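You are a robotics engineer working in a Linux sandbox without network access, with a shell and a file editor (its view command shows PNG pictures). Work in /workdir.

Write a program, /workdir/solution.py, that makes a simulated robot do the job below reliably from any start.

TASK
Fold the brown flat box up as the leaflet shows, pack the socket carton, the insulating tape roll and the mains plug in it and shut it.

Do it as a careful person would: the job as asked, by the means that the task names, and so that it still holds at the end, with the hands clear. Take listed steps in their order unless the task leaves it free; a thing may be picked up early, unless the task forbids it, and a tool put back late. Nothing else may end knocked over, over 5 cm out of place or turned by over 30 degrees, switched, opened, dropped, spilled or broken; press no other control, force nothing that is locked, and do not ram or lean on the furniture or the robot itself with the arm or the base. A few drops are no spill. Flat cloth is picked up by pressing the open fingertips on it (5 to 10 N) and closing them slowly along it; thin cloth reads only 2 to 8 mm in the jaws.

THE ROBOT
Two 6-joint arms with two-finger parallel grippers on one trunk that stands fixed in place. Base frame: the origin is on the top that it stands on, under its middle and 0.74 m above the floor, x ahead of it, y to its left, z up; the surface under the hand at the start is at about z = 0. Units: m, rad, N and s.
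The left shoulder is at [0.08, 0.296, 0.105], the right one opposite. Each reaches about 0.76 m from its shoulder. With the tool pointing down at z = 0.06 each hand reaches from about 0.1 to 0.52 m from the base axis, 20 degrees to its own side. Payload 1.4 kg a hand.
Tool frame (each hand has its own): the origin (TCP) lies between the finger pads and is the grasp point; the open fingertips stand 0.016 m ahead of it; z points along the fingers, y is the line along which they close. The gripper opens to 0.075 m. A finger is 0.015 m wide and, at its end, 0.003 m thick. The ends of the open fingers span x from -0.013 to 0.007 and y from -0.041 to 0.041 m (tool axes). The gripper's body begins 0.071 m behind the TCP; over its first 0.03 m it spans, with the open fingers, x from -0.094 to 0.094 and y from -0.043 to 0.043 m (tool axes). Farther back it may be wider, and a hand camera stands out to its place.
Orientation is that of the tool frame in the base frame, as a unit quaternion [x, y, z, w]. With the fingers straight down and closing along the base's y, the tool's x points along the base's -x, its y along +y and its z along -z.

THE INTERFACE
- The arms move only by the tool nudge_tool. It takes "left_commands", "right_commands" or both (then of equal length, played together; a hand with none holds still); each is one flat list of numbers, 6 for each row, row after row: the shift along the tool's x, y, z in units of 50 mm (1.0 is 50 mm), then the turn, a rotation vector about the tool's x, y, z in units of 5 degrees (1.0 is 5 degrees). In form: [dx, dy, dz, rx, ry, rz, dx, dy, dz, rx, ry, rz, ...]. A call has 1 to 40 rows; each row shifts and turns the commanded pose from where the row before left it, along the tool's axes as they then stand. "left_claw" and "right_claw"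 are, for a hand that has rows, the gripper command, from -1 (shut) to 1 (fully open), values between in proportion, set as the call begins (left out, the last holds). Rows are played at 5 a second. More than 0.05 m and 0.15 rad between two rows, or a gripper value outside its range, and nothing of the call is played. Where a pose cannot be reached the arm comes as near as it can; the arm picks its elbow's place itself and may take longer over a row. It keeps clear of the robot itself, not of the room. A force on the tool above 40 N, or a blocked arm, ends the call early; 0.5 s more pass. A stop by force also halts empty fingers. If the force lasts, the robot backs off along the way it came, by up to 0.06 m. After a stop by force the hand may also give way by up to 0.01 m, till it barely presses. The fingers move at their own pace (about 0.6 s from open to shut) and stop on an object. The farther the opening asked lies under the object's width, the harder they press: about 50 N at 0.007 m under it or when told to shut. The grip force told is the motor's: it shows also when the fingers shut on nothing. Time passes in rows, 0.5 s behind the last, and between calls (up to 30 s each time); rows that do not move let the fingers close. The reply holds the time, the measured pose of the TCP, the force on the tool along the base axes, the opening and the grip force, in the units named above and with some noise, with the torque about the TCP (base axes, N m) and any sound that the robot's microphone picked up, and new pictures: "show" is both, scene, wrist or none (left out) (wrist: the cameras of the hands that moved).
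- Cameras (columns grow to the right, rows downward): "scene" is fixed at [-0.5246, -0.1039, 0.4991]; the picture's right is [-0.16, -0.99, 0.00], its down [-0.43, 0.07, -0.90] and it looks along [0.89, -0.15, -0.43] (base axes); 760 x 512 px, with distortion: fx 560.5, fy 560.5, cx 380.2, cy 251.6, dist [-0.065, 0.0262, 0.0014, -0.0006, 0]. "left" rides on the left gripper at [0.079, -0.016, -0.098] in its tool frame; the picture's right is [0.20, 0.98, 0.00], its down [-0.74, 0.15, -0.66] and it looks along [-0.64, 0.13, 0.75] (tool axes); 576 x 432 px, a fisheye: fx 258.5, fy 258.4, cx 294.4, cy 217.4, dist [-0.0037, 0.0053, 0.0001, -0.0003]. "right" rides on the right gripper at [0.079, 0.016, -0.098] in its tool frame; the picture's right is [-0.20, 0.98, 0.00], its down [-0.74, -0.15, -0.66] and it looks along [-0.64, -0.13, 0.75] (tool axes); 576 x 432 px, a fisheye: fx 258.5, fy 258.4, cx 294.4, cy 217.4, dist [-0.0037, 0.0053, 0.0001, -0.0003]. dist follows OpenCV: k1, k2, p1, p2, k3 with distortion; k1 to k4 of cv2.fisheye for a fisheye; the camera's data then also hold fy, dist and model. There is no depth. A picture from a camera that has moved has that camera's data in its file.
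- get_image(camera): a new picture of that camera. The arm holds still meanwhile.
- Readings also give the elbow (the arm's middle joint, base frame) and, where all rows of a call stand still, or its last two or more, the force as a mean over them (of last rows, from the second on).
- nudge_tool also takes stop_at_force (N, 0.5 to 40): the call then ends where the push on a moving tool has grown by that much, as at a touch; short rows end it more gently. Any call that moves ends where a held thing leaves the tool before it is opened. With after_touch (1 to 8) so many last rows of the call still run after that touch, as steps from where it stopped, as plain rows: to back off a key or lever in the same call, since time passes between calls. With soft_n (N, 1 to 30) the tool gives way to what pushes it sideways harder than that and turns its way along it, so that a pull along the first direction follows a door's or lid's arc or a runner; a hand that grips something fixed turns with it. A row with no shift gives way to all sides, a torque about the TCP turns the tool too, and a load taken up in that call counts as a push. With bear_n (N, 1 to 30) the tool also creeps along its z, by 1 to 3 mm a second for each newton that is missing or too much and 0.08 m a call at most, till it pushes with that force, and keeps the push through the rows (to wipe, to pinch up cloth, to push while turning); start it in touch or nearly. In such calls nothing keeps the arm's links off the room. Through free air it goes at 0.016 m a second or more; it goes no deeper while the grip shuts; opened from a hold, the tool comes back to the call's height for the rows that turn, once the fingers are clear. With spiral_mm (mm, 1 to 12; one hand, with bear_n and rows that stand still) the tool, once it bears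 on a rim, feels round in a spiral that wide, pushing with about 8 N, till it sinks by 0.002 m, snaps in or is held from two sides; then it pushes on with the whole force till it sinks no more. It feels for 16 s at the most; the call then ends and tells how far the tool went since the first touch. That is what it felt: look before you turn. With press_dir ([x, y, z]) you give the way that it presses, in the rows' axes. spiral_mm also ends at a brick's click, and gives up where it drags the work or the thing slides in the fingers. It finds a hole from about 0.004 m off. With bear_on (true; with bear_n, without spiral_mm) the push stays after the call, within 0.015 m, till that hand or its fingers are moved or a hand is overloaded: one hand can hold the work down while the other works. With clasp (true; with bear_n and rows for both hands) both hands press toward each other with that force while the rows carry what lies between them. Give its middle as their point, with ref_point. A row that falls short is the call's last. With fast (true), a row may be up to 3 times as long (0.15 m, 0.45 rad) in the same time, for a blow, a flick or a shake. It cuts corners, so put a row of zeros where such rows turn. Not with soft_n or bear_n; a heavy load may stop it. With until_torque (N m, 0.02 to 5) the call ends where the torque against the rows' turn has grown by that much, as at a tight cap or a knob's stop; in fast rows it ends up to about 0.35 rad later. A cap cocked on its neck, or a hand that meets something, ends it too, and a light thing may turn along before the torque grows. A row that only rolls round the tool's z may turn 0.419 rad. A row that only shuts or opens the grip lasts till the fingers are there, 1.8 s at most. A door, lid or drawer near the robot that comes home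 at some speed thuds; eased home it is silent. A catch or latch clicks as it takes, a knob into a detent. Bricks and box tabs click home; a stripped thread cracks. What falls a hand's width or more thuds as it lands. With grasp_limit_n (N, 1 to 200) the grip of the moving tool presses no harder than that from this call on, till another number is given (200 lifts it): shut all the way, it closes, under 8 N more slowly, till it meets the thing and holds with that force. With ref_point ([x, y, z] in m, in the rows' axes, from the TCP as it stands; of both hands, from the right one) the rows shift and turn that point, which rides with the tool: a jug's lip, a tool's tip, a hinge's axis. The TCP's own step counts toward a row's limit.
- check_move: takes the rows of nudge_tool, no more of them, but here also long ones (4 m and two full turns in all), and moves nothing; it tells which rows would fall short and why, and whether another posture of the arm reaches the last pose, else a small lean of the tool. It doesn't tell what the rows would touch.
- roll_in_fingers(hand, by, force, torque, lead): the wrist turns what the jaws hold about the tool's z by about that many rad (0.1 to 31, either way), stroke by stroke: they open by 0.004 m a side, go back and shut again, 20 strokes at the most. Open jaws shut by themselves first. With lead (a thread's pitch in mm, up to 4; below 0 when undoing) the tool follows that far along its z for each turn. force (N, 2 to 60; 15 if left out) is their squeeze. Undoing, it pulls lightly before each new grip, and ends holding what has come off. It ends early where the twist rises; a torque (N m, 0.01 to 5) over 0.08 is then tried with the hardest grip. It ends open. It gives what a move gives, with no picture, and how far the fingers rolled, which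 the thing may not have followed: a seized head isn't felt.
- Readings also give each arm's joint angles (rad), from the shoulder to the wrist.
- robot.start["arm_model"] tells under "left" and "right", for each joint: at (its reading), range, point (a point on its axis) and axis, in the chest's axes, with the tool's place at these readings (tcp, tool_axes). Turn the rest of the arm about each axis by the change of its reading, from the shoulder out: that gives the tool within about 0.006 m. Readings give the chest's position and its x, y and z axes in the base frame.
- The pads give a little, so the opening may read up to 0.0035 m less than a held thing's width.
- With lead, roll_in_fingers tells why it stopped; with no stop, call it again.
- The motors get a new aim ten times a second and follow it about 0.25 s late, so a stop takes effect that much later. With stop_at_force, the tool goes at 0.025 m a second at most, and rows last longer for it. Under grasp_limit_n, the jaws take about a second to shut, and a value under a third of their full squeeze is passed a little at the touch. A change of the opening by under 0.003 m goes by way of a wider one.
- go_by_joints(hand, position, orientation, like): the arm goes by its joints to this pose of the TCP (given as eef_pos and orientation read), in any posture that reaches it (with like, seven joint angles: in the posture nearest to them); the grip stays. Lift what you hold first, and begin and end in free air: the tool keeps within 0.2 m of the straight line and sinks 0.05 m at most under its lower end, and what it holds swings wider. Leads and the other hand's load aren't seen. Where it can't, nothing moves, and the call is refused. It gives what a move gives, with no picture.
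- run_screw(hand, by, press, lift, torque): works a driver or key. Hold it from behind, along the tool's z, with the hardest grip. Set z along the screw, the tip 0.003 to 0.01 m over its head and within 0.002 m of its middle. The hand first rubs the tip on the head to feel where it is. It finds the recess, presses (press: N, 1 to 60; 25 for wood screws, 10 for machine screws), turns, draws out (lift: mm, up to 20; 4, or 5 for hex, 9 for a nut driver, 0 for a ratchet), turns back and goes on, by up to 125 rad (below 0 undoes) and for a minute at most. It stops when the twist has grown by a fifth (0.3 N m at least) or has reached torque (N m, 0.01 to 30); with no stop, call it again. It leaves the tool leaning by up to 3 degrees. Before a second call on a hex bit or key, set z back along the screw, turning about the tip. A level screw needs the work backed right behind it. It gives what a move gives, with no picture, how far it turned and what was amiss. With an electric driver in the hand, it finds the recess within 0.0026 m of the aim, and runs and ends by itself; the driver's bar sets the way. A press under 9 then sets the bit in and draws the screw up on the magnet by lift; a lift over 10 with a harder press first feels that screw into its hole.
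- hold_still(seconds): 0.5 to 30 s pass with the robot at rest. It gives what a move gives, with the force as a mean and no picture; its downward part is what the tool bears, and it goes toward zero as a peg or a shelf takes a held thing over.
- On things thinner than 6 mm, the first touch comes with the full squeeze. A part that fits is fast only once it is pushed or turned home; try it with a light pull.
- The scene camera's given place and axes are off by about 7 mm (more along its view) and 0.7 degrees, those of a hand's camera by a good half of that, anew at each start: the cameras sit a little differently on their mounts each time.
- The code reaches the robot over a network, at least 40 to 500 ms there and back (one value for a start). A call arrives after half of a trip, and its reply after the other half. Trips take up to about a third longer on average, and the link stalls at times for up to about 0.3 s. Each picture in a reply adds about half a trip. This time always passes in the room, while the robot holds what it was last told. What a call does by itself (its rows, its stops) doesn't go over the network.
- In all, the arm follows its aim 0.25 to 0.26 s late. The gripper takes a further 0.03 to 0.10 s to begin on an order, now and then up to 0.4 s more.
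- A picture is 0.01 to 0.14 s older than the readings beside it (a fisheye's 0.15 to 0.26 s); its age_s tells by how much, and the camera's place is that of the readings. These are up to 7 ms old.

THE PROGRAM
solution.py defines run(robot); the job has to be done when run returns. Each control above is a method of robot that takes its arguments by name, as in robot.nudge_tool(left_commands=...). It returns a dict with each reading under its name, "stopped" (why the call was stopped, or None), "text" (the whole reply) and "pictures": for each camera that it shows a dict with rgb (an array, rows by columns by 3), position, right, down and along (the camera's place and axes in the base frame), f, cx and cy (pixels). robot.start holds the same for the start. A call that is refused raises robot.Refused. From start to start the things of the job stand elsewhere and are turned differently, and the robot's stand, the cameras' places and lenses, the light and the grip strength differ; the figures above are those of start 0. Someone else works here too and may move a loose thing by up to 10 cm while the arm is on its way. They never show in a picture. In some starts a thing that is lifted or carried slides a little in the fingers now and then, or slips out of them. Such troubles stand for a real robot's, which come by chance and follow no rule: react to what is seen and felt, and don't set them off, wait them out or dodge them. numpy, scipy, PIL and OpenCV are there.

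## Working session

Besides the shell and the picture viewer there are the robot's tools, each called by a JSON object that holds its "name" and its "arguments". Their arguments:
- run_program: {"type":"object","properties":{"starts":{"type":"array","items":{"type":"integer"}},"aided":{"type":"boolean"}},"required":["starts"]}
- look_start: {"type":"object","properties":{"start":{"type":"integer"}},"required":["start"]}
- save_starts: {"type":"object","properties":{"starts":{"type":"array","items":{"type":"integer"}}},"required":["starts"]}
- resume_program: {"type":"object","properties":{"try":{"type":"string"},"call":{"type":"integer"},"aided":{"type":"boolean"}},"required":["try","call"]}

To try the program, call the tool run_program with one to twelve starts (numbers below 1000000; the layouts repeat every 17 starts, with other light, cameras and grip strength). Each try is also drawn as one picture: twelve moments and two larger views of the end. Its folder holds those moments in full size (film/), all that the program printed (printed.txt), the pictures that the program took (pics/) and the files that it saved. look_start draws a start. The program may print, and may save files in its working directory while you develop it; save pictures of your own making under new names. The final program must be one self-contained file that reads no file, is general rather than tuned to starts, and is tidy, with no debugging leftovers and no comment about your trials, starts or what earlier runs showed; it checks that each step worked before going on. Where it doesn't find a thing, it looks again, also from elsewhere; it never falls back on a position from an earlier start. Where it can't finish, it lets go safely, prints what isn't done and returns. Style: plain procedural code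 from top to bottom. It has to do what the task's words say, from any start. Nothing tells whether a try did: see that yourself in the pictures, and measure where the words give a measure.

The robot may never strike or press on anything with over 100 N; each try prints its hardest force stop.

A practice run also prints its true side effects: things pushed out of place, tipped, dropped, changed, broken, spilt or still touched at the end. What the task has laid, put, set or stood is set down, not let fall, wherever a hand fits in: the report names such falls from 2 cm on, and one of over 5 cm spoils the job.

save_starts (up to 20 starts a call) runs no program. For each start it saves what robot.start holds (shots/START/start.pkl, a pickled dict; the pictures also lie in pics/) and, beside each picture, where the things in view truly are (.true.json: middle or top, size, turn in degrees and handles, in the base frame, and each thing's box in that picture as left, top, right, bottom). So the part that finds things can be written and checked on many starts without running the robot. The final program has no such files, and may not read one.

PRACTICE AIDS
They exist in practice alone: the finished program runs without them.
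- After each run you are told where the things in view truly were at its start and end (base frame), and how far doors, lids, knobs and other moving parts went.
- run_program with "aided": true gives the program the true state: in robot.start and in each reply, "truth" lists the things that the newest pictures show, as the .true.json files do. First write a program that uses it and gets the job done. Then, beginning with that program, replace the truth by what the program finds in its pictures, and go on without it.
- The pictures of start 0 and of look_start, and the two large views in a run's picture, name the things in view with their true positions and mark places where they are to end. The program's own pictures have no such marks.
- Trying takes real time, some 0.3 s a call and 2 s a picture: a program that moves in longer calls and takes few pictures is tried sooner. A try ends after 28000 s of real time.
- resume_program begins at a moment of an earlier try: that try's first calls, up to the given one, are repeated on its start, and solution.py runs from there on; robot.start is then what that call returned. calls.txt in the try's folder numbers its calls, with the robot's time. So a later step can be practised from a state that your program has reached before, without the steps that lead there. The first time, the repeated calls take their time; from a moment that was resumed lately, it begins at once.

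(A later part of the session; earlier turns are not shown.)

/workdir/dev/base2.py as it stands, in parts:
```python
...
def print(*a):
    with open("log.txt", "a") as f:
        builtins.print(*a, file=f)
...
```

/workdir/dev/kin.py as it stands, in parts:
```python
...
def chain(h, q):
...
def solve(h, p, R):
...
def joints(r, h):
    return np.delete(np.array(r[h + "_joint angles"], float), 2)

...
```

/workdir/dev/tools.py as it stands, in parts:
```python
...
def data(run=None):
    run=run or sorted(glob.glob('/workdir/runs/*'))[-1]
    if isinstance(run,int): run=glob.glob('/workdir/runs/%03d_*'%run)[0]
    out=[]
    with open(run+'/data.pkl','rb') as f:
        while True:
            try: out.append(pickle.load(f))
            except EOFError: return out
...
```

View /workdir/v/top.png

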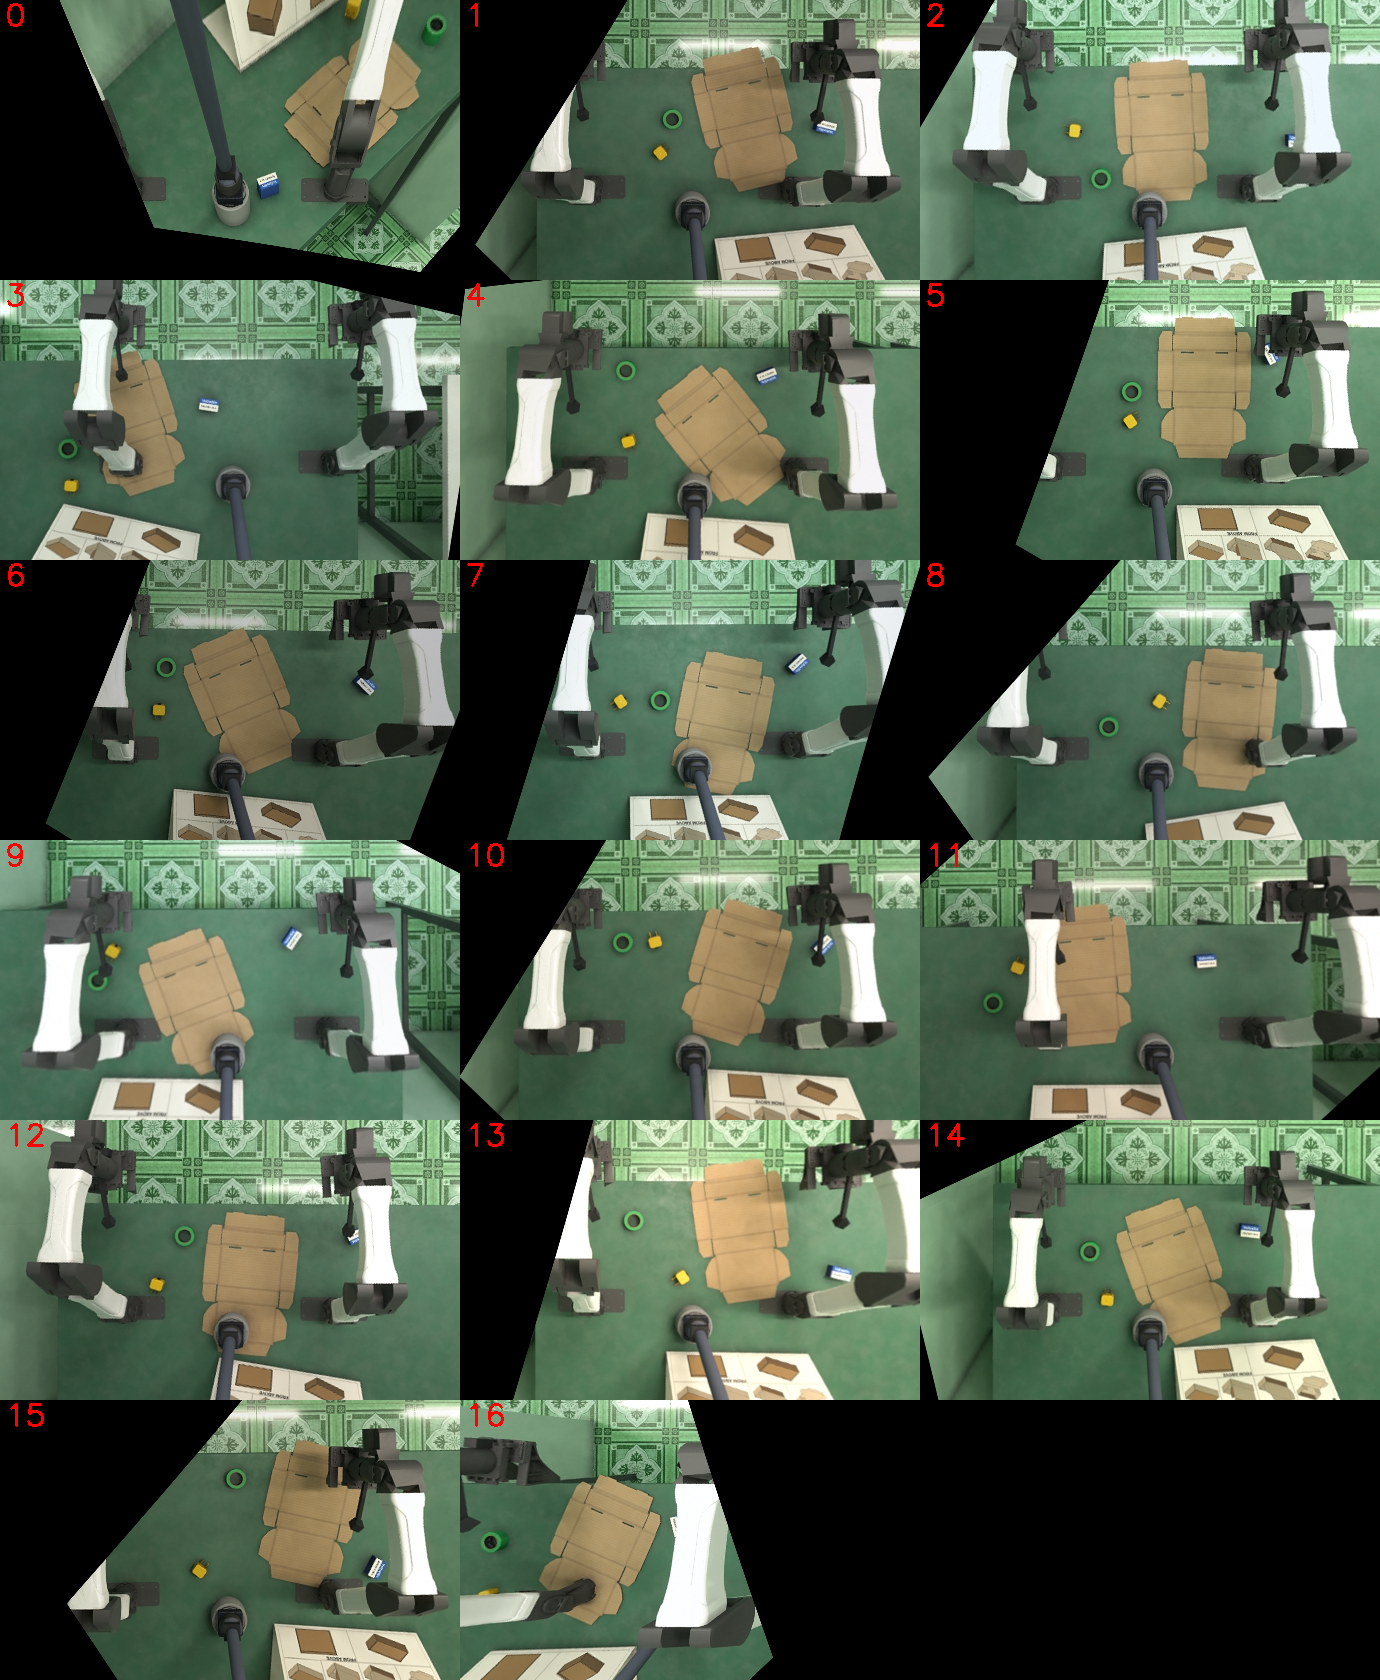

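```bash
cd /workdir; cat > dev/track.py <<'E'
from tools import *
np.set_printoptions(precision=2)
def grav(h,q):
    p,R,pts,ax=chain(h,q)
    ms=[(1.3,(pts[1]+pts[2])/2,1),(0.9,(pts[2]+pts[3])/2,2),(0.45,pts[4],3),(0.37,pts[4],4),(0.6,pts[4]+R[:,2]*0.07,5)]
    return sum(m*9.81*np.cross(ax,c-pts)@[0,0,-1]*(np.arange(6)<=k) for m,c,k in ms)
for run in ('runs/012_start2','runs/012_start23'):
    D=data(run)
    for h in ('left','right'):
        rows=[];prev=None;dq=None
        for r in D:
            qc=solve(h,*r['cmd'][h])[0]
            if prev is not None and np.abs(qc-prev).max()>1e-4:
                p0,R0=pc;p1,R1=r['cmd'][h]
                Rm=R1@Rot.from_rotvec(Rot.from_matrix(R1.T@R0).as_rotvec()*0.15).as_matrix()
                dq=qc-solve(h,p1+(p0-p1)*0.15,Rm)[0]
            prev=qc;pc=r['cmd'][h]
            if h in r['pictures'] and dq is not None: rows.append((joints(r,h)-qc,dq,grav(h,qc)))
        e,dq,g=map(np.array,zip(*rows))
        for j in range(6):
            ok=abs(dq[:,j])>0.01
            A=np.c_[np.ones(len(e)),np.sign(dq[:,j]),g[:,j]][ok]
            x=np.linalg.lstsq(A,e[ok,j]*1000,rcond=None)[0]
            print(run[-7:],h,j,ok.sum(),x,round((e[ok,j]*1000).std(),1),round((e[ok,j]*1000-A@x).std(),1))
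D=data('runs/014_start3')
for r in D[:14]: print(r['time'],r['left_eef_pos'],np.round(r['cmd']['left'][0],3),solve('left',*r['cmd']['left']),[(k,v) for k,v in r.items() if 'reach' in k])
E
python3 dev/track.py
```

```text
_start2 left 0 27 [-0.01 -3.26  0.  ] 4.7 3.3
_start2 left 1 33 [ 3.24 -4.27 -0.49] 5.7 3.1
_start2 left 2 35 [-10.81  -3.98   2.65] 5.8 4.4
_start2 left 3 34 [-4.82 -5.79 -1.61] 7.1 4.6
_start2 left 4 33 [ 2.18 -4.17 -6.62] 4.9 2.8
_start2 left 5 36 [-1.43 -4.15 -0.  ] 5.7 3.9
_start2 right 0 33 [-27.2  -77.49   0.  ] 232.3 219.1
_start2 right 1 35 [207.67 -34.26 -40.56] 211.3 186.5
_start2 right 2 33 [1871.98  -99.08 -397.56] 337.1 286.8
_start2 right 3 33 [-816.85  -52.39  880.17] 595.2 521.7
_start2 right 4 33 [-264.87   26.89 1420.17] 293.1 254.4
_start2 right 5 34 [844.72 221.17  -0.  ] 886.1 858.9
start23 left 0 32 [-0.32 -1.88  0.  ] 3.4 2.8
start23 left 1 33 [-2.07 -5.36  0.27] 6.4 4.0
start23 left 2 33 [-28.39  -4.51   5.94] 5.3 3.4
start23 left 3 34 [-0.78 -5.51 -0.2 ] 6.2 2.9
start23 left 4 32 [-0.05 -3.08  2.15] 4.4 3.0
start23 left 5 35 [-4.44 -3.61 -0.  ] 5.0 3.4
start23 right 0 32 [  -2.7 -107.7    0. ] 292.5 272.0
start23 right 1 30 [372.05 -34.93 -77.24] 271.4 197.7
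start23 right 2 33 [2300.15  -79.83 -475.08] 431.9 388.6
start23 right 3 33 [-999.52  138.4  1195.88] 621.6 521.4
start23 right 4 35 [-307.77   -2.47 1814.08] 374.6 321.4
start23 right 5 36 [1433.3   160.73   -0.  ] 842.7 827.2
3.0 [0.1443, 0.45, 0.0412] [0.14 0.45 0.04] (array([-0.91, -0.2 ,  2.34,  1.  ,  1.57, -0.62]), np.float64(0.5373028266064666)) []
5.2 [0.1444, 0.4495, 0.0179] [0.14 0.45 0.02] (array([-0.91, -0.16,  2.42,  0.88,  1.57, -0.62]), np.float64(0.6370821953213897)) []
6.9 [0.1491, 0.4368, 0.0179] [0.15 0.43 0.02] (array([-0.83, -0.2 ,  2.45,  0.89,  1.57, -0.53]), np.float64(0.6007645507670945)) []
8.6 [0.1542, 0.4249, 0.0178] [0.16 0.41 0.02] (array([-0.74, -0.24,  2.48,  0.9 ,  1.57, -0.44]), np.float64(0.5705467976683471)) [('left hand out of reach, approached as far as the arm can', "row 5 (row 5: the arm would meet the robot's body; short by 0.004 m and 0.0 rad)")]
9.5 [0.1542, 0.4249, 0.0178] [0.16 0.39 0.02] (array([-0.63, -0.28,  2.51,  0.91,  1.57, -0.34]), np.float64(0.5467450740572626)) [('left hand out of reach, approached as far as the arm can', "row 1 (row 1: the arm would meet the robot's body; short by 0.004 m and 0.0 rad)")]
10.4 [0.1542, 0.4249, 0.0178] [0.17 0.37 0.02] (array([-0.52, -0.3 ,  2.52,  0.92,  1.57, -0.23]), np.float64(0.529634615246859)) [('left hand out of reach, approached as far as the arm can', "row 1 (row 1: the arm would meet the robot's body; short by 0.004 m and 0.0 rad)")]
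11.4 [0.1541, 0.4248, 0.0178] [0.17 0.35 0.02] (array([-0.41, -0.32,  2.53,  0.93,  1.57, -0.11]), np.float64(0.5194267641265173)) [('left hand out of reach, approached as far as the arm can', "row 1 (row 1: the arm would meet the robot's body; short by 0.004 m and 0.0 rad)")]
12.3 [0.1541, 0.4248, 0.0178] [0.18 0.34 0.02] (array([-0.29, -0.32,  2.54,  0.93,  1.57,  0.01]), np.float64(0.5162524840354914)) [('left hand out of reach, approached as far as the arm can', "row 1 (row 1: the arm would meet the robot's body; short by 0.004 m and 0.0 rad)")]
13.2 [0.1541, 0.4248, 0.0178] [0.18 0.32 0.02] (array([-0.17, -0.32,  2.53,  0.93,  1.57,  0.12]), np.float64(0.5201531754556576)) [('left hand out of reach, approached as far as the arm can', "row 1 (row 1: the arm would meet the robot's body; short by 0.004 m and 0.0 rad)")]
14.1 [0.1541, 0.4248, 0.0178] [0.19 0.3  0.02] (array([-0.06, -0.3 ,  2.52,  0.92,  1.57,  0.24]), np.float64(0.5310780070659802)) [('left hand out of reach, approached as far as the arm can', "row 1 (row 1: the arm would meet the robot's body; short by 0.004 m and 0.0 rad)")]
15.7 [0.1482, 0.4278, 0.0448] [0.19 0.31 0.05] (array([-0.11, -0.36,  2.43,  1.07,  1.57,  0.18]), np.float64(0.4688916943337855)) []
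18.4 [0.2016, 0.2883, 0.0416] [0.2  0.29 0.04] (array([-0.01, -0.29,  2.41,  1.02,  1.57,  0.29]), np.float64(0.512644808938371)) []
20.3 [0.2005, 0.2886, 0.0198] [0.2  0.29 0.01] (array([-0.01, -0.25,  2.49,  0.91,  1.57,  0.29]), np.float64(0.5622259515348413)) []
23.1 [0.2084, 0.2584, 0.0213] [0.21 0.25 0.01] (array([ 0.19, -0.18,  2.44,  0.89,  1.58,  0.48]), np.float64(0.611208308461713)) []
```

```bash
cd /workdir; mkdir -p src; cat > src/10_geometry.py <<'E'
"""Fold a flat mailer box, pack three things in it and shut it.

Lengths are in millimetres and angles in degrees, except joint angles (radians).
A pose is a 4 x 4 matrix. The pose of a hand has its origin between the fingertips.
"""
import cv2
import numpy as np
from numpy.linalg import inv, norm
from scipy.optimize import least_squares
from scipy.spatial.transform import Rotation

X, Y, Z = np.eye(3)


class GiveUp(Exception):
    """A step could not be done."""


# ---------------------------------------------------------------- geometry

def cos(deg):
    return np.cos(np.radians(deg))


def sin(deg):
    return np.sin(np.radians(deg))


def wrap(deg):
    return (deg + 180) % 360 - 180


def heading(v):
    return np.degrees(np.arctan2(v[1], v[0]))


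def unit(v):
    v = np.asarray(v, float)
    return v / (norm(v, axis=-1, keepdims=True) + 1e-12)


def shift(v):
    pose = np.eye(4)
    pose[:3, 3] = v
    return pose


def turn(axis, deg, about=(0, 0, 0)):
    x, y, z = axis
    cross = np.array([[0, -z, y], [z, 0, -x], [-y, x, 0]])
    pose = np.eye(4)
    pose[:3, :3] += sin(deg) * cross + (1 - cos(deg)) * cross @ cross
    pose[:3, 3] = about - pose[:3, :3] @ about
    return pose


def on_table(x, y, yaw):
    return shift([x, y, 0]) @ turn(Z, yaw)


def apply(pose, points):
    return np.asarray(points, float) @ pose[:3, :3].T + pose[:3, 3]


def from_vector(v):
    """The pose of a shift and a rotation vector."""
    return shift(v[:3]) @ turn(unit(v[3:]), norm(v[3:]))


def to_vector(pose):
    return np.r_[pose[:3, 3], np.degrees(Rotation.from_matrix(pose[:3, :3]).as_rotvec())]


def aim(point, along, camera_side):
    """The pose at a point with z along the fingers and x toward the hand camera's side."""
    z = unit(along)
    y = unit(np.cross(z, camera_side))
    pose = shift(point)
    pose[:3, :3] = np.c_[np.cross(y, z), y, z]
    return pose


E
cat > src/20_arms.py <<'E'
# ---------------------------------------------------------------- the arms

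HANDS = ("left", "right")
SIGN = {"left": 1, "right": -1}
OTHER = {"left": "right", "right": "left"}
SHOULDER = {hand: np.array([60.0, 300 * SIGN[hand], 105]) for hand in HANDS}
UPPER_ARM, FOREARM, WRIST, HAND_LENGTH, CRANK, TIP = 264, 252.2, 74, 182.3, 44, 16
ELBOW_KINK = 0.2401
JOINT_LOW = np.array([-2.583, -1.535, 0.035, -1.535, 0.035, -2.059])
JOINT_HIGH = np.array([2.583, 2.059, 3.054, 1.535, 3.106, 2.059])
JOINT_STIFFNESS = np.array([80e3, 80e3, 80e3, 40e3, 10e3, 10e3])
OPEN = 75

state = {}


def forward(hand, q):
    """The hand's pose at these joint angles, and a point on and the axis of each joint."""
    m = -SIGN[hand]
    a = np.degrees(q)
    base = shift(SHOULDER[hand]) @ turn(Z, m * a[0])
    shoulder = base @ shift(20 * X) @ turn(Y, a[1])
    elbow = shoulder @ shift(UPPER_ARM * Z) @ turn(Y, np.degrees(q[2] - ELBOW_KINK))
    wrist = elbow @ shift(FOREARM * Z) @ turn(Y, np.degrees(q[3] + ELBOW_KINK))
    palm = wrist @ shift(WRIST * Z) @ turn(X, m * (a[4] - 90)) @ turn(Z, m * a[5])
    points = np.array([link[:3, 3] for link in (base, shoulder, elbow, wrist, palm, palm)])
    axes = np.array([m * Z, base[:3, 1], base[:3, 1], base[:3, 1], m * wrist[:3, 0], m * palm[:3, 2]])
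    return palm @ shift([CRANK, 0, HAND_LENGTH]), points, axes


def inverse(hand, pose):
    """The joint angles for a pose, and how far they keep from their limits."""
    m = -SIGN[hand]
    palm = apply(pose, [-CRANK, 0, -HAND_LENGTH]) - SHOULDER[hand]
    local = turn(Z, -heading(palm)) @ pose
    pitch = np.arctan2(local[0, 2], local[2, 2]) % (2 * np.pi)
    side = -np.arcsin(np.clip(local[1, 2], -1, 1))
    roll = np.arctan2(local[1, 0], local[1, 1])
    out, up = norm(palm[:2]) - 20 - WRIST * np.sin(pitch), palm[2] - WRIST * np.cos(pitch)
    stretch = (out**2 + up**2 - UPPER_ARM**2 - FOREARM**2) / (2 * UPPER_ARM * FOREARM)
    bend = np.arccos(np.clip(stretch, -1, 1))
    lift = np.arctan2(out, up) - np.arctan2(FOREARM * np.sin(bend), UPPER_ARM + FOREARM * np.cos(bend))
    q = np.array([m * np.radians(heading(palm)), lift, bend + ELBOW_KINK,
                  pitch - lift - bend - ELBOW_KINK, np.pi / 2 + m * side, m * roll])
    return q, min(np.min(q - JOINT_LOW), np.min(JOINT_HIGH - q), 0.97 - stretch)


def read_joints(hand):
    return np.delete(np.array(state["reply"][hand + "_joint angles"], float), 2)


def read_pose(hand):
    pose = shift(1000 * np.array(state["reply"][hand + "_eef_pos"]))
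    pose[:3, :3] = Rotation.from_quat(state["reply"][hand + "_orientation"]).as_matrix()
    return pose @ shift(TIP * Z)


def read_opening(hand):
    return 1000 * state["reply"][hand + "_opening"]


def corrected(hand, pose, way=1):
    """The true pose for a pose as the motors tell it, or with way -1 the reverse."""
    return forward(hand, inverse(hand, pose)[0] + way * state["joint error"][hand])[0]


def true_pose(hand):
    return corrected(hand, read_pose(hand))


def goal_pose(hand):
    return corrected(hand, state["command"][hand])


def pressing(hand, pose, force):
    """The pose to command so that the soft arm, stopped at this pose, pushes with this force."""
    q = inverse(hand, pose)[0]
    _, points, axes = forward(hand, q)
    return forward(hand, q + np.cross(axes, pose[:3, 3] - points) @ force / JOINT_STIFFNESS)[0]


def play(paths, jaws=None, **options):
    """Send true poses, one for each row; tell whether all of them were played."""
    for first in range(0, max(map(len, paths.values())), 40):
        order = dict(options)
        for hand, path in paths.items():
            rows = []
            for pose in path[first:first + 40]:
                command = corrected(hand, pose, -1)
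                step = shift(TIP * Z) @ inv(state["command"][hand]) @ command @ shift(-TIP * Z)
                rows += (to_vector(step) / [50, 50, 50, 5, 5, 5]).tolist()
                state["command"][hand] = command
            order[hand + "_commands"] = rows
            if jaws and hand in jaws and first == 0:
                order[hand + "_claw"] = float(2 * jaws[hand] / OPEN - 1)
        reply = state["reply"] = state["robot"].nudge_tool(**order)
        if reply["stopped"] or any("out of reach" in key for key in reply):
            for hand in paths:
                state["command"][hand] = read_pose(hand)
                state["adrift"].add(hand)
            return False
    return True


def straight(hand, start, end, part):
    return start @ from_vector(part * to_vector(inv(start) @ end))


def swung(hand, start, end, part):
    """Between two poses by the joints, but without sinking on the way."""
    pose = forward(hand, (1 - part) * inverse(hand, start)[0] + part * inverse(hand, end)[0])[0]
    pose[2, 3] = max(pose[2, 3], (1 - part) * start[2, 3] + part * end[2, 3])
    return pose


def move(goals, speed=100, jaws=None, between=straight, **options):
    """Take each hand through its list of poses, at about this speed in mm/s."""
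    paths = {hand: [goal_pose(hand)] for hand in goals}
    for k in range(max(map(len, goals.values()))):
        legs = {hand: (paths[hand][-1], poses[min(k, len(poses) - 1)]) for hand, poses in goals.items()}
        rows = 1
        for hand, leg in legs.items():
            marks = [between(hand, *leg, part) for part in np.linspace(0, 1, 5)]
            steps = 4 * np.array([to_vector(inv(a) @ b) for a, b in zip(marks, marks[1:])])
            rows = max(rows, norm(steps[:, :3], axis=1).max() * 5 / speed, norm(steps[:, 3:], axis=1).max() / 7)
        rows = int(np.ceil(rows))
        for hand, leg in legs.items():
            paths[hand] += [between(hand, *leg, (i + 1) / rows) for i in range(rows)]
    return play({hand: path[1:] for hand, path in paths.items()}, jaws, **options)


def travel(goals, jaws=None, speed=190):
    """Take hands through free air. After a stop, tie the command to a known pose again."""
    move(goals, speed, jaws, swung)
    for hand in state["adrift"] & set(goals):
        command = corrected(hand, goals[hand][-1], -1)
        state["reply"] = state["robot"].go_by_joints(
            hand=hand, position=(apply(command, -TIP * Z) / 1000).tolist(),
            orientation=Rotation.from_matrix(command[:3, :3]).as_quat().tolist(),
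            like=np.insert(inverse(hand, command)[0], 2, 0).tolist())
        state["command"][hand] = command
        state["adrift"].remove(hand)


def set_jaws(hand, opening, **options):
    play({hand: [goal_pose(hand)] * 4}, {hand: opening}, **options)
    return read_opening(hand)


def wait(seconds):
    state["reply"] = state["robot"].hold_still(seconds=seconds)


def reachable(hand, pose):
    """Whether the joints allow the pose and the hand keeps clear of its own base and the pole."""
    corners = apply(pose, [[0, 0, 0], [95, 0, -120], [-90, 0, -80], [-CRANK, 0, -HAND_LENGTH]])[:, :2]
    clear = norm(corners - SHOULDER[hand][:2], axis=1).min() > 100 and norm(corners, axis=1).min() > 100
    return clear and min(inverse(hand, pose)[1], inverse(hand, corrected(hand, pose, -1))[1]) > 0.03


E
cat > src/30_cameras.py <<'E'
# ---------------------------------------------------------------- the cameras

def make_view(name, picture):
    """A picture with its lens, the camera's place as told and a map of its colours."""
    told = shift(1000 * np.array(picture["position"]))
    axes = np.c_[picture["right"], picture["down"], picture["along"]]
    told[:3, :3] = Rotation.from_matrix(axes).as_matrix()
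    rgb = cv2.GaussianBlur(picture["rgb"].astype(np.float32), (0, 0), 0.7)
    view = {"name": name, "rgb": rgb, "told": told, "fisheye": picture.get("model") == "fisheye",
            "focal": np.array([picture["f"], picture.get("fy", picture["f"])]),
            "centre": np.array([picture["cx"], picture["cy"]]),
            "dist": np.array(picture.get("dist", np.zeros(5)), float)}
    if name in HANDS:
        view["joints"] = inverse(name, read_pose(name))[0]
        view["told"] = inv(read_pose(name)) @ told
    view["pose"] = camera_pose(view, state["joint error"], state["mount error"])
    return view


def camera_pose(view, joint_error, mount_error):
    name = view["name"]
    pose = view["told"] @ from_vector(mount_error[name])
    return forward(name, view["joints"] + joint_error[name])[0] @ pose if name in HANDS else pose


def take_view(name):
    return make_view(name, state["robot"].get_image(camera=name)["pictures"][name])


def project(view, points):
    local = apply(inv(view["pose"]), points)
    k = view["dist"]
    if view["fisheye"]:
        angle = np.arctan2(norm(local[..., :2], axis=-1, keepdims=True), local[..., 2:])
        flat = unit(local[..., :2]) * angle * np.polyval([k[3], k[2], k[1], k[0], 1], angle**2)
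    else:
        flat = local[..., :2] / np.maximum(local[..., 2:], 1)
        r2 = np.minimum(np.sum(flat**2, axis=-1, keepdims=True), 2)
        skew = np.array([k[3], k[2]])
        flat = flat * (np.polyval([k[4], k[1], k[0], 1], r2) + 2 * (np.clip(flat, -2, 2) @ skew)[..., None]) + r2 * skew
    return flat * view["focal"] + view["centre"]


def sample(image, pixels):
    pixels = np.clip(pixels, -9, 9999).astype(np.float32)
    return cv2.remap(image, pixels[..., 0], pixels[..., 1], cv2.INTER_LINEAR)


def plan_view(view, corner, size, cell, height):
    """The picture laid onto a level plane: rows run along x and columns along y."""
    x, y = np.meshgrid(*(corner[i] + np.arange(0, size[i], cell) for i in range(2)), indexing="ij")
    return sample(view["rgb"], project(view, np.dstack([x, y, np.full(x.shape, height)])))


def redness(rgb):
    return (rgb[..., 0] - rgb[..., 1]) / (rgb[..., 0] + rgb[..., 1] + 10)


def is_card(rgb):
    return (redness(rgb) > 0.03) & (rgb[..., 2] > 0.35 * rgb[..., 1]) & (rgb[..., 2] < 0.88 * rgb[..., 1])


def is_green(rgb):
    return (redness(rgb) < -0.08) & (rgb[..., 1] > rgb[..., 2])


E
cat > src/40_blank.py <<'E'
# ---------------------------------------------------------------- the flat blank

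HALF_OUTLINE = [(0, -156), (34, -156), (34, -159), (68, -159), (68, -156), (87, -156), (89.5, -113.5),
                (89.5, -106.5), (91.5, -106.5), (91.5, -58.5), (94.5, -58.5), (94.5, -115.7), (125, -115.7),
                (135.5, -96), (135.5, -58.5), (137, -58.5), (137, 58.5), (135.3, 58.5), (135.1, 93), (125, 112.2),
                (94.5, 112.2), (94.5, 58.5), (91.5, 58.5), (91.5, 106.6), (87.5, 106.6), (87.5, 113), (100.5, 120),
                (113, 133), (124.4, 155), (124.4, 200.5), (87.5, 215), (87.5, 220), (83, 220), (71, 258), (0, 258)]
OUTLINE = np.array([(x, y, 3) for x, y in HALF_OUTLINE] + [(-x, y, 3) for x, y in HALF_OUTLINE[-2:0:-1]])
TABLE_CORNER, TABLE_SIZE = np.array([-300, -800]), (1200, 1600)


def edge_points(corners, gap):
    """Points along a closed polygon, and the direction of the edge at each."""
    points, directions = [], []
    for a, b in zip(corners, np.roll(corners, -1, axis=0)):
        for distance in np.arange(3, norm(b - a) - 2, gap):
            points.append(a + distance * unit(b - a))
            directions.append(unit(b - a))
    return np.array(points), np.array(directions)


def find_blank(views):
    """Where the flat outline best covers the card colour: x, y and yaw, and the share that agrees."""
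    cell, radius = 5, 58
    plans = [plan_view(view, TABLE_CORNER, TABLE_SIZE, cell, 3) for view in views]
    evidence = np.sign(sum(is_card(plan) * 1.0 - is_green(plan) for plan in plans)).astype(np.float32)
    best, place = 0, None
    for yaw in range(0, 360, 3):
        shape = np.zeros((2 * radius + 1,) * 2, np.float32)
        corners = apply(turn(Z, yaw), OUTLINE)[:, 1::-1] / cell + radius
        cv2.fillPoly(shape, [np.round(corners).astype(np.int32)], 1)
        _, score, _, (column, row) = cv2.minMaxLoc(cv2.filter2D(evidence, -1, shape / shape.sum()))
        if score > best:
            best, place = score, np.r_[TABLE_CORNER + cell * np.array([row, column]), wrap(yaw)].astype(float)
    return place, best


def match_outline(view, points, directions, window):
    """For points on the card's rim, the nearby pixel where card gives way to green."""
    pixels = project(view, points)
    along = unit(project(view, points + directions) - pixels)
    normals = np.c_[-along[:, 1], along[:, 0]]
    offsets = np.arange(-window - 3, window + 3.01, 0.5)
    rgb = sample(view["rgb"], pixels[:, None] + normals[:, None] * offsets[:, None])
    drop = rgb[:, 5:-7, 0] - rgb[:, 7:-5, 0]
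    rim = drop * is_card(rgb[:, :-12]) * is_green(rgb[:, 12:])
    i, k = np.arange(len(points)), np.clip(np.argmax(rim, axis=1), 1, drop.shape[1] - 2)
    before, peak, after = drop[i, k - 1], drop[i, k], drop[i, k + 1]
    offset = offsets[k + 6] + np.clip(0.25 * (before - after) / np.minimum(before - 2 * peak + after, -1e-3), -1, 1)
    return rim[i, k] > 8, pixels + normals * offset[:, None], normals


def sight_blank(view, place):
    """The camera's pose in the flat blank's frame, with its covariance; None if the outline is not seen."""
    points, directions = edge_points(OUTLINE, 4)
    guess = inv(on_table(*place)) @ view["pose"]
    change = np.zeros(6)
    for window in (40, 25, 12, 6, 3, 2.5) if view["fisheye"] else (12, 6, 3, 2):
        seen, pixels, normals = match_outline(dict(view, pose=guess @ from_vector(change)), points, directions, window)
        if seen.sum() < 50:
            return None

        def misfit(v):
            gaps = project(dict(view, pose=guess @ from_vector(v)), points[seen]) - pixels[seen]
            return np.r_[np.sum(gaps * normals[seen], axis=1), v[:3] * window / 60]

        fit = least_squares(misfit, change, loss="cauchy", f_scale=window / 6, x_scale=[3, 3, 3, 1, 1, 1])
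        change = fit.x
    if np.median(np.abs(fit.fun)) > 0.6:
        return None
    return guess @ from_vector(change), inv(fit.jac.T @ fit.jac)


def calibrate(sightings, places):
    """Fit the joint and camera errors, and the blank's places, to all sightings of the blank."""
    spread = np.r_[np.tile([0.015, 0.03, 0.03, 0.04, 0.04, 0.04], 2), np.tile([4, 4, 4, 0.4, 0.4, 0.4], 2),
                   7, 7, 12, 0.7, 0.7, 0.7, np.tile([50, 50, 10], len(places))]

    def unpack(v):
        v = v * spread
        return (dict(zip(HANDS, v[:12].reshape(2, 6))), dict(zip(HANDS + ("scene",), v[12:30].reshape(3, 6))),
                np.array(places) + v[30:].reshape(-1, 3))

    def misfit(v):
        joint_error, mount_error, blanks = unpack(v)
        gaps = [v]
        for view, index, pose, covariance in sightings:
            play = np.diag([0.6, 0.6, 0.6, 0.04, 0.04, 0.04]) * (view["name"] in HANDS)
            gap = to_vector(inv(on_table(*blanks[index]) @ pose) @ camera_pose(view, joint_error, mount_error))
            gaps.append(np.linalg.solve(np.linalg.cholesky(covariance + play), gap))
        return np.concatenate(gaps)

    fit = least_squares(misfit, np.zeros(len(spread)), method="lm", max_nfev=4 * len(spread))
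    fit = least_squares(misfit, fit.x, loss="soft_l1", f_scale=2.5, max_nfev=6)
    commands = {hand: state["command"][hand] for hand in HANDS}
    state["joint error"], state["mount error"], blanks = unpack(fit.x)
    DEBUG("calib rms", np.round(fit.fun[len(spread):].reshape(-1, 6).std(0), 2), len(sightings), np.round(blanks, 1))
    return list(blanks)


def rest_pose(hand):
    return aim([290, 300 * SIGN[hand], 130], [0.1, -0.45 * SIGN[hand], -1], [-0.4, SIGN[hand], 0])


def survey_poses(hand, place):
    """Varied poses from which the hand's camera sees the blank."""
    poses = []
    for x, y, lean, sway, roll, height in (
            (0, 30, 25, 0, 0, 150), (0, -50, 5, 0, -70, 90), (70, -40, 35, 30, 50, 70), (0, 60, 5, 0, 70, 90),
            (-70, -40, 35, -30, -50, 70), (0, 120, 20, 25, -30, 110), (0, -60, 20, -25, 30, 110),
            (-70, 60, 45, 0, 90, 80), (70, 60, 45, 0, -90, 80), (0, -90, 0, 0, 0, 70)):
        target = apply(on_table(*place), [x, y, 0])
        for extra in (0, 15, -15):
            facing = turn(Z, heading(target - SHOULDER[hand])) @ turn(Y, -lean - extra) @ turn(X, sway) @ turn(Z, roll)
            pose = shift(target) @ facing @ aim([0, 0, 0], -Z, -X)
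            sight = pose[:3, :3] @ [-0.35, 0, 0.94]
            pose = pose @ shift(-35 * X)
            pose = shift(sight * (height - pose[2, 3]) / sight[2]) @ pose
            if reachable(hand, pose) and norm(pose[:2, 3] - target[:2]) < 200:
                poses.append(pose)
                break
    return sorted(poses, key=lambda pose: inverse(hand, pose)[0][5])


def survey(sightings, places):
    """Look at the blank in its newest place with all cameras, and calibrate on it."""
    views = [take_view("scene")]
    for hand in HANDS:
        for pose in survey_poses(hand, places[-1]):
            if norm(pose[:2, 3] - goal_pose(OTHER[hand])[:2, 3]) > 190:
                travel({hand: [pose, pose, pose]})
                views.append(take_view(hand))
        travel({hand: [rest_pose(hand)]})
    for view in views:
        found = sight_blank(view, places[-1])
        DEBUG(view["name"], found is not None and np.round(to_vector(inv(view["pose"]) @ on_table(*places[-1]) @ found[0]), 1))
        if found:
            sightings.append((view, len(places) - 1, *found))
    places[:] = calibrate(sightings, places)


def begin(robot):
    state.update({"robot": robot, "reply": robot.start, "adrift": set(HANDS),
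                  "joint error": {hand: np.zeros(6) for hand in HANDS},
                  "mount error": {name: np.zeros(6) for name in HANDS + ("scene",)}})
    state["command"] = {hand: read_pose(hand) for hand in HANDS}


E
cat > dev/dbg.py <<'E'
import pickle, builtins, time, traceback
np.set_printoptions(precision=2, suppress=True, linewidth=200)
SHORT = {"left side": "Ls", "right side": "Rs", "left front ear": "Lf", "right front ear": "Rf", "left back ear": "Lb", "right back ear": "Rb",
         "front wall": "fw", "wall top": "wt", "inner wall": "iw", "back wall": "bw", "lid": "lid", "left lid wing": "Lw", "right lid wing": "Rw", "lid flap": "fl"}
TRUTH = {}
CALLS = [0]
def DEBUG(*a):
    with open("log.txt", "a") as f:
        builtins.print(*a, file=f)

class Spy:
    def __init__(self, robot):
        self.r = robot; self.start = robot.start; self.Refused = robot.Refused
        self.note(robot.start)
    def note(self, r):
        for t in r.get("truth", []): TRUTH[t["name"]] = dict(t, call=CALLS[0])
    def __getattr__(self, name):
        def call(**kw):
            CALLS[0] += 1
            r = getattr(self.r, name)(**kw)
            self.note(r)
            odd = [(k, v) for k, v in r.items() if ("reach" in k or "sound" in k or "heard" in k or k == "stopped") and v]
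            if odd: DEBUG("   !", CALLS[0], odd)
            return r
        return call

_make_view = make_view
def make_view(name, picture):
    v = _make_view(name, picture)
    with open("views.pkl", "ab") as f:
        pickle.dump(dict({k: x for k, x in v.items() if k != "rgb"}, call=CALLS[0], truth=dict(TRUTH), box=dict(state.get("box", {}))), f)
    return v

def true_place():
    b = TRUTH["brown flat box"]
    return np.array([1000 * b["centre"][0], 1000 * b["centre"][1], b["yaw"]])
def now(s):
    return TRUTH["brown flat box " + {v: k for k, v in SHORT.items()}.get(s, s)]["now"]
def ang(tag="", *hands):
    b = TRUTH.get("brown flat box", {})
    box = (b.get("centre"), b.get("yaw"), b.get("tilt"))
    s = ""
    for h in hands:
        B = state.get("frame", np.eye(4))
        s += " %s[%.0f %.0f %.1f] F[%.0f %.0f %.0f] o%.1f" % (h[0], *(inv(B) @ true_pose(h))[:3, 3], *(B[:3, :3].T @ state["reply"][h + "_ft_force"]), read_opening(h))
    DEBUG(CALLS[0], tag + s, "|", " ".join("%s=%.0f%s" % (s, TRUTH["brown flat box " + n]["now"], "" if TRUTH["brown flat box " + n]["call"] == CALLS[0] else "?") for n, s in SHORT.items() if "brown flat box " + n in TRUTH and abs(TRUTH["brown flat box " + n]["now"] - state.setdefault("last", {}).get(n, 0)) > 1.5), box if box != state.get("lastbox") else "")
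    for n in SHORT:
        if "brown flat box " + n in TRUTH and abs(now(n) - state.setdefault("last", {}).get(n, 0)) > 1.5: state["last"][n] = now(n)
    state["lastbox"] = box
def mark(name):
    with open(name + ".pkl", "wb") as f:
        pickle.dump(({k: v for k, v in state.items() if k not in ("robot", "reply")}, TRUTH, CALLS[0]), f)
    DEBUG("MARK", name, CALLS[0], "t", state["reply"].get("time"))
def resume(robot, blob):
    import base64
    st, tr, n = pickle.loads(base64.b64decode(blob))
    TRUTH.update(tr); CALLS[0] = n
    state.update(st); state["robot"] = Spy(robot); state["reply"] = robot.start; state["last"] = {}
    if "left_eef_pos" not in robot.start: wait(0.5)

E
cat > mk <<'E'
#!/bin/bash
# usage: ./mk exp_file [mark.pkl]
cd /workdir
cat src/[1-8]*.py dev/dbg.py > solution.py
[ -n "$2" ] && echo "BLOB = '$(base64 -w0 $2)'" >> solution.py
cat $1 >> solution.py
python3 -m py_compile solution.py
E
cat > lg <<'E'
#!/bin/bash
n=${1:-$(ls /workdir/runs | tail -1 | cut -c1-3)}
for d in /workdir/runs/${n}*; do echo "== $(basename $d)"; cat $d/log.txt; done
E
chmod +x mk lg
cat > dev/e1.py <<'E'
def run(robot):
    begin(Spy(robot))
    first = make_view("scene", robot.start["pictures"]["scene"])
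    travel({h: [rest_pose(h)] for h in HANDS}, {h: 0 for h in HANDS})
    t = time.process_time()
    place, score = find_blank([first, take_view("scene")])
    DEBUG(place, score, true_place(), time.process_time() - t)
    places, sightings = [place], []
    survey(sightings, places)
    DEBUG(time.process_time() - t, {h: np.degrees(v) for h, v in state["joint error"].items()}, state["mount error"])
    state["frame"] = on_table(*places[-1])
    mark("cal")
E
./mk dev/e1.py
```

```text
(no output)
```

{"name": "run_program", "arguments": {"starts": [30,2], "aided": true}}

```text
start 30: the program ran to its end; ended at 52 s after 35 calls; force stops 0; side effects: none; picture: runs/015_start30/film.png
truly, at the start (base frame, m): brown flat box middle [0.319, -0.14, 0.002], turned 98.0 degrees; socket carton middle [0.152, -0.427, 0.013], turned -103.0 degrees; brown flat box inside top [0.318, -0.14, 0.003], turned 98.0 degrees; insulating tape roll middle [0.301, 0.176, 0.009], turned 9.0 degrees; mains plug middle [0.132, 0.037, 0.01], turned 124.0 degrees; brown flat box left front ear middle [0.422, -0.24, 0.002], turned to -0.0 degrees (shut 90.0, open 0.0); brown flat box left side middle [0.336, -0.253, 0.002], turned to 0.0 degrees (shut 90.0, open 0.0); brown flat box left back ear middle [0.253, -0.265, 0.002], turned to 0.0 degrees (shut 90.0, open 0.0); brown flat box front wall middle [0.403, -0.128, 0.002], turned to -0.0 degrees (shut 90.0, open 0.0); brown flat box wall top middle [0.428, -0.124, 0.002], turned to -0.0 degrees (shut 90.0, open 0.0); brown flat box inner wall middle [0.454, -0.12, 0.002], turned to -0.0 degrees (shut 90.0, open 0.0); brown flat box back wall middle [0.236, -0.152, 0.002], turned to -0.0 degrees (shut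 90.0, open 0.0); brown flat box left lid wing middle [0.17, -0.266, 0.002], turned to 0.0 degrees (shut 90.0, open 0.0); brown flat box lid middle [0.158, -0.163, 0.002], turned to -0.0 degrees (shut 90.0, open 0.0); brown flat box right front ear middle [0.389, -0.015, 0.002], turned to -0.0 degrees (shut 90.0, open 0.0); brown flat box right side middle [0.303, -0.027, 0.002], turned to 0.0 degrees (shut 90.0, open 0.0)
truly, at the end (base frame, m): brown flat box middle [0.319, -0.14, 0.002], turned 98.0 degrees; socket carton middle [0.152, -0.427, 0.013], turned -103.0 degrees; brown flat box inside top [0.318, -0.14, 0.003], turned 98.0 degrees; insulating tape roll middle [0.301, 0.176, 0.009], turned 9.0 degrees; mains plug middle [0.132, 0.037, 0.01], turned 124.0 degrees; brown flat box left back ear middle [0.253, -0.265, 0.002], turned to 0.0 degrees (shut 90.0, open 0.0); brown flat box left side middle [0.336, -0.253, 0.002], turned to 0.0 degrees (shut 90.0, open 0.0); brown flat box left lid wing middle [0.17, -0.266, 0.002], turned to 0.0 degrees (shut 90.0, open 0.0); brown flat box left front ear middle [0.422, -0.24, 0.002], turned to -0.0 degrees (shut 90.0, open 0.0); brown flat box back wall middle [0.236, -0.152, 0.002], turned to -0.0 degrees (shut 90.0, open 0.0); brown flat box lid middle [0.158, -0.163, 0.002], turned to -0.0 degrees (shut 90.0, open 0.0); brown flat box front wall middle [0.403, -0.128, 0.002], turned to -0.0 degrees (shut 90.0, open 0.0); brown flat box wall top middle [0.428, -0.124, 0.002], turned to -0.0 degrees (shut 90.0, open 0.0); brown flat box lid flap middle [0.084, -0.174, 0.002], turned to 0.0 degrees (shut 90.0, open 0.0); brown flat box inner wall middle [0.454, -0.12, 0.002], turned to -0.0 degrees (shut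 90.0, open 0.0); brown flat box right back ear middle [0.22, -0.039, 0.002], turned to 0.0 degrees (shut 90.0, open 0.0)
truly, parts that move: brown flat box left front ear turns from 90 (shut) to 0 (open) degrees: -0 at the start, -0 to -0 on the way, -0 at the end; brown flat box left side turns from 90 (shut) to 0 (open) degrees: 0 at the start, 0 to 0 on the way, 0 at the end; brown flat box left back ear turns from 90 (shut) to 0 (open) degrees: 0 at the start, 0 to 0 on the way, 0 at the end; brown flat box front wall turns from 90 (shut) to 0 (open) degrees: -0 at the start, -0 to -0 on the way, -0 at the end; brown flat box wall top turns from 90 (shut) to 0 (open) degrees: -0 at the start, -0 to -0 on the way, -0 at the end; brown flat box inner wall turns from 90 (shut) to 0 (open) degrees: -0 at the start, -0 to -0 on the way, -0 at the end; brown flat box back wall turns from 90 (shut) to 0 (open) degrees: -0 at the start, -0 to -0 on the way, -0 at the end; brown flat box left lid wing turns from 90 (shut) to 0 (open) degrees: 0 at the start, 0 to 0 on the way, 0 at the end

start 2: the program ran to its end; ended at 61 s after 43 calls; force stops 0; side effects: none; picture: runs/015_start2/film.png
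truly, at the start (base frame, m): brown flat box middle [0.275, -0.038, 0.002], turned 93.0 degrees; socket carton middle [0.197, -0.431, 0.013], turned -90.0 degrees; brown flat box inside top [0.273, -0.038, 0.003], turned 93.0 degrees; insulating tape roll middle [0.09, 0.14, 0.009], turned -172.0 degrees; mains plug middle [0.232, 0.222, 0.01], turned 81.0 degrees; brown flat box left front ear middle [0.367, -0.147, 0.002], turned to -0.0 degrees (shut 90.0, open 0.0); brown flat box left side middle [0.28, -0.152, 0.002], turned to 0.0 degrees (shut 90.0, open 0.0); brown flat box right front ear middle [0.356, 0.081, 0.002], turned to -0.0 degrees (shut 90.0, open 0.0); brown flat box left back ear middle [0.197, -0.155, 0.002], turned to 0.0 degrees (shut 90.0, open 0.0); brown flat box right side middle [0.269, 0.076, 0.002], turned to 0.0 degrees (shut 90.0, open 0.0); brown flat box wall top middle [0.385, -0.032, 0.002], turned to -0.0 degrees (shut 90.0, open 0.0); brown flat box inner wall middle [0.41, -0.031, 0.002], turned to -0.0 degrees (shut 90.0, open 0.0); brown flat box front wall middle [0.359, -0.033, 0.002], turned to -0.0 degrees (shut 90.0, open 0.0); brown flat box right back ear middle [0.186, 0.072, 0.002], turned to 0.0 degrees (shut 90.0, open 0.0); brown flat box left lid wing middle [0.114, -0.149, 0.002], turned to 0.0 degrees (shut 90.0, open 0.0); brown flat box back wall middle [0.191, -0.042, 0.002], turned to -0.0 degrees (shut 90.0, open 0.0)
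truly, at the end (base frame, m): brown flat box middle [0.275, -0.038, 0.002], turned 93.0 degrees; socket carton middle [0.197, -0.431, 0.013], turned -90.0 degrees; brown flat box inside top [0.273, -0.038, 0.003], turned 93.0 degrees; insulating tape roll middle [0.09, 0.14, 0.009], turned -172.0 degrees; mains plug middle [0.232, 0.222, 0.01], turned 81.0 degrees; brown flat box left side middle [0.28, -0.152, 0.002], turned to 0.0 degrees (shut 90.0, open 0.0); brown flat box left back ear middle [0.197, -0.155, 0.002], turned to 0.0 degrees (shut 90.0, open 0.0); brown flat box left front ear middle [0.367, -0.147, 0.002], turned to -0.0 degrees (shut 90.0, open 0.0); brown flat box right side middle [0.269, 0.076, 0.002], turned to 0.0 degrees (shut 90.0, open 0.0); brown flat box left lid wing middle [0.114, -0.149, 0.002], turned to 0.0 degrees (shut 90.0, open 0.0); brown flat box right front ear middle [0.356, 0.081, 0.002], turned to -0.0 degrees (shut 90.0, open 0.0); brown flat box right back ear middle [0.186, 0.072, 0.002], turned to 0.0 degrees (shut 90.0, open 0.0); brown flat box back wall middle [0.191, -0.042, 0.002], turned to -0.0 degrees (shut 90.0, open 0.0); brown flat box front wall middle [0.359, -0.033, 0.002], turned to -0.0 degrees (shut 90.0, open 0.0); brown flat box wall top middle [0.385, -0.032, 0.002], turned to -0.0 degrees (shut 90.0, open 0.0); brown flat box inner wall middle [0.41, -0.031, 0.002], turned to -0.0 degrees (shut 90.0, open 0.0)
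truly, parts that move: brown flat box left front ear turns from 90 (shut) to 0 (open) degrees: -0 at the start, -0 to -0 on the way, -0 at the end; brown flat box left side turns from 90 (shut) to 0 (open) degrees: 0 at the start, 0 to 0 on the way, 0 at the end; brown flat box right front ear turns from 90 (shut) to 0 (open) degrees: -0 at the start, -0 to -0 on the way, -0 at the end; brown flat box left back ear turns from 90 (shut) to 0 (open) degrees: 0 at the start, 0 to 0 on the way, 0 at the end; brown flat box right side turns from 90 (shut) to 0 (open) degrees: 0 at the start, 0 to 0 on the way, 0 at the end; brown flat box wall top turns from 90 (shut) to 0 (open) degrees: -0 at the start, -0 to -0 on the way, -0 at the end; brown flat box inner wall turns from 90 (shut) to 0 (open) degrees: -0 at the start, -0 to -0 on the way, -0 at the end; brown flat box front wall turns from 90 (shut) to 0 (open) degrees: -0 at the start, -0 to -0 on the way, -0 at the end
```

```bash
cd /workdir; ./lg; tail -3 runs/015_start30/calls.txt | cut -c1-200; ls runs/015_start30/pics | head
```

```text
== 015_start2
[280. -35.  93.] 0.9233009815216064 [275. -38.  93.] 0.427868656
scene [10.3  1.8  9.4  0.2 -0.6  0.4]
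left [ -5.6 -13.8 -12.6   3.   -0.6  -2.2]
left [ -0.9  -3.6 -12.6   3.2   1.8  -3.8]
left [  1.6  -7.7 -11.5   3.6   0.9  -2.5]
left [ 5.5  1.2 -0.9  2.5  3.7  0.4]
left [ 9.4 -1.6 -3.   2.5  3.7  0.3]
left [-2.4  6.8 -1.3  1.6  5.  -0.8]
left [-0.8  4.4 12.9 -1.7  4.7  0.8]
left [ 3.8 -2.9 14.7 -2.1  2.8  1.5]
left [-0.6  2.8 16.4 -2.8  4.   0.8]
right [-2.8 -2.1 -0.   0.7 -0.1 -0. ]
right [-1.  -6.   1.8  0.6  0.4 -0.3]
right [-2.8 -2.8  2.3  0.9  0.2 -0.5]
right [-1.9 -0.1  3.9 -0.1 -0.3 -0.7]
right [-0.5 -3.4  5.   0.2 -0.5 -0.8]
right [-2.  -2.6  4.  -0.2 -0.2 -0.7]
right [ 2.2 -1.2  3.2 -0.  -0.5 -1. ]
right [ 1.4 -3.6  3.3 -0.9  0.3 -0.6]
right [ 1.9 -4.7  5.7 -0.8 -0.1 -1. ]
calib rms [0.62 0.99 0.84 0.58 0.8  0.67] 19 [[271.5 -33.6  93.9]]
2.742304394 {'left': array([-0.72,  0.05,  0.84,  2.36,  2.15,  2.38]), 'right': array([ 0.98, -0.18,  0.73, -0.21,  0.62, -0.32])} {'left': array([-0.52, -0.58, -0.96, -0.22,  0.12,  0.03]), 'right': array([ 1.29, -1.68,  0.96, -0.12, -0.01, -0.06]), 'scene': array([ 4.05, -1.42, 10.81,  0.09,  0.09, -0.6 ])}
MARK cal 43 t 61.0
== 015_start30
[ 320. -155.   99.] 0.9740039110183716 [ 319. -140.   98.] 0.43765772999999997
scene [ 4.4 -7.5  8.9 -0.4 -0.3  0.2]
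left [-4.  -5.5  0.4  1.6 -0.  -3.8]
left [-1.1  1.9 -0.9  2.1  0.7 -3.5]
left [-1.   2.6  3.4  2.8  2.  -0.8]
left [-8.8  2.4 -0.6  2.3  3.3 -1.4]
left [-15.9  -1.2  -2.5   1.    4.7  -2.6]
left [-10.4  -6.2  -0.1  -0.5   3.4   0.9]
right [ -3.9   3.7 -13.8  -0.2   1.9  -4.8]
right [ 2.8 -5.9 -6.2 -1.3  0.3 -4.2]
right [-12.   -9.7  -3.4  -3.1   2.   -3.1]
right [-15.1  -7.3  -6.2  -2.8   2.4  -2.6]
right [ -6.8 -10.   -7.   -2.5   1.4  -1.9]
right [-17.7   3.8   2.6  -1.7   4.2  -1.5]
right [-17.   10.1  -2.8  -1.    4.4  -1.7]
right [-15.9   6.4   2.7  -0.8   3.2   0. ]
calib rms [0.86 1.03 0.81 0.5  0.64 0.54] 15 [[ 327.6 -135.5  100. ]]
2.281615156 {'left': array([-2.07,  0.27,  0.08,  2.5 ,  0.27,  2.32]), 'right': array([ 1.53, -0.18,  0.06, -2.31,  0.72, -3.04])} {'left': array([-1.08, -0.4 , -4.45, -0.23,  0.14,  0.08]), 'right': array([ 1.2 ,  0.65, -0.93, -0.27,  0.06, -0.09]), 'scene': array([13.65,  7.04, -5.02, -0.39, -0.8 , -0.55])}
MARK cal 35 t 52.4
33 47.4 s nudge_tool
34 47.5 s get_image
35 52.4 s nudge_tool
000_left.json
000_left.png
000_right.json
000_right.png
000_scene.json
000_scene.png
004_scene.json
004_scene.png
005_scene.json
005_scene.png
```

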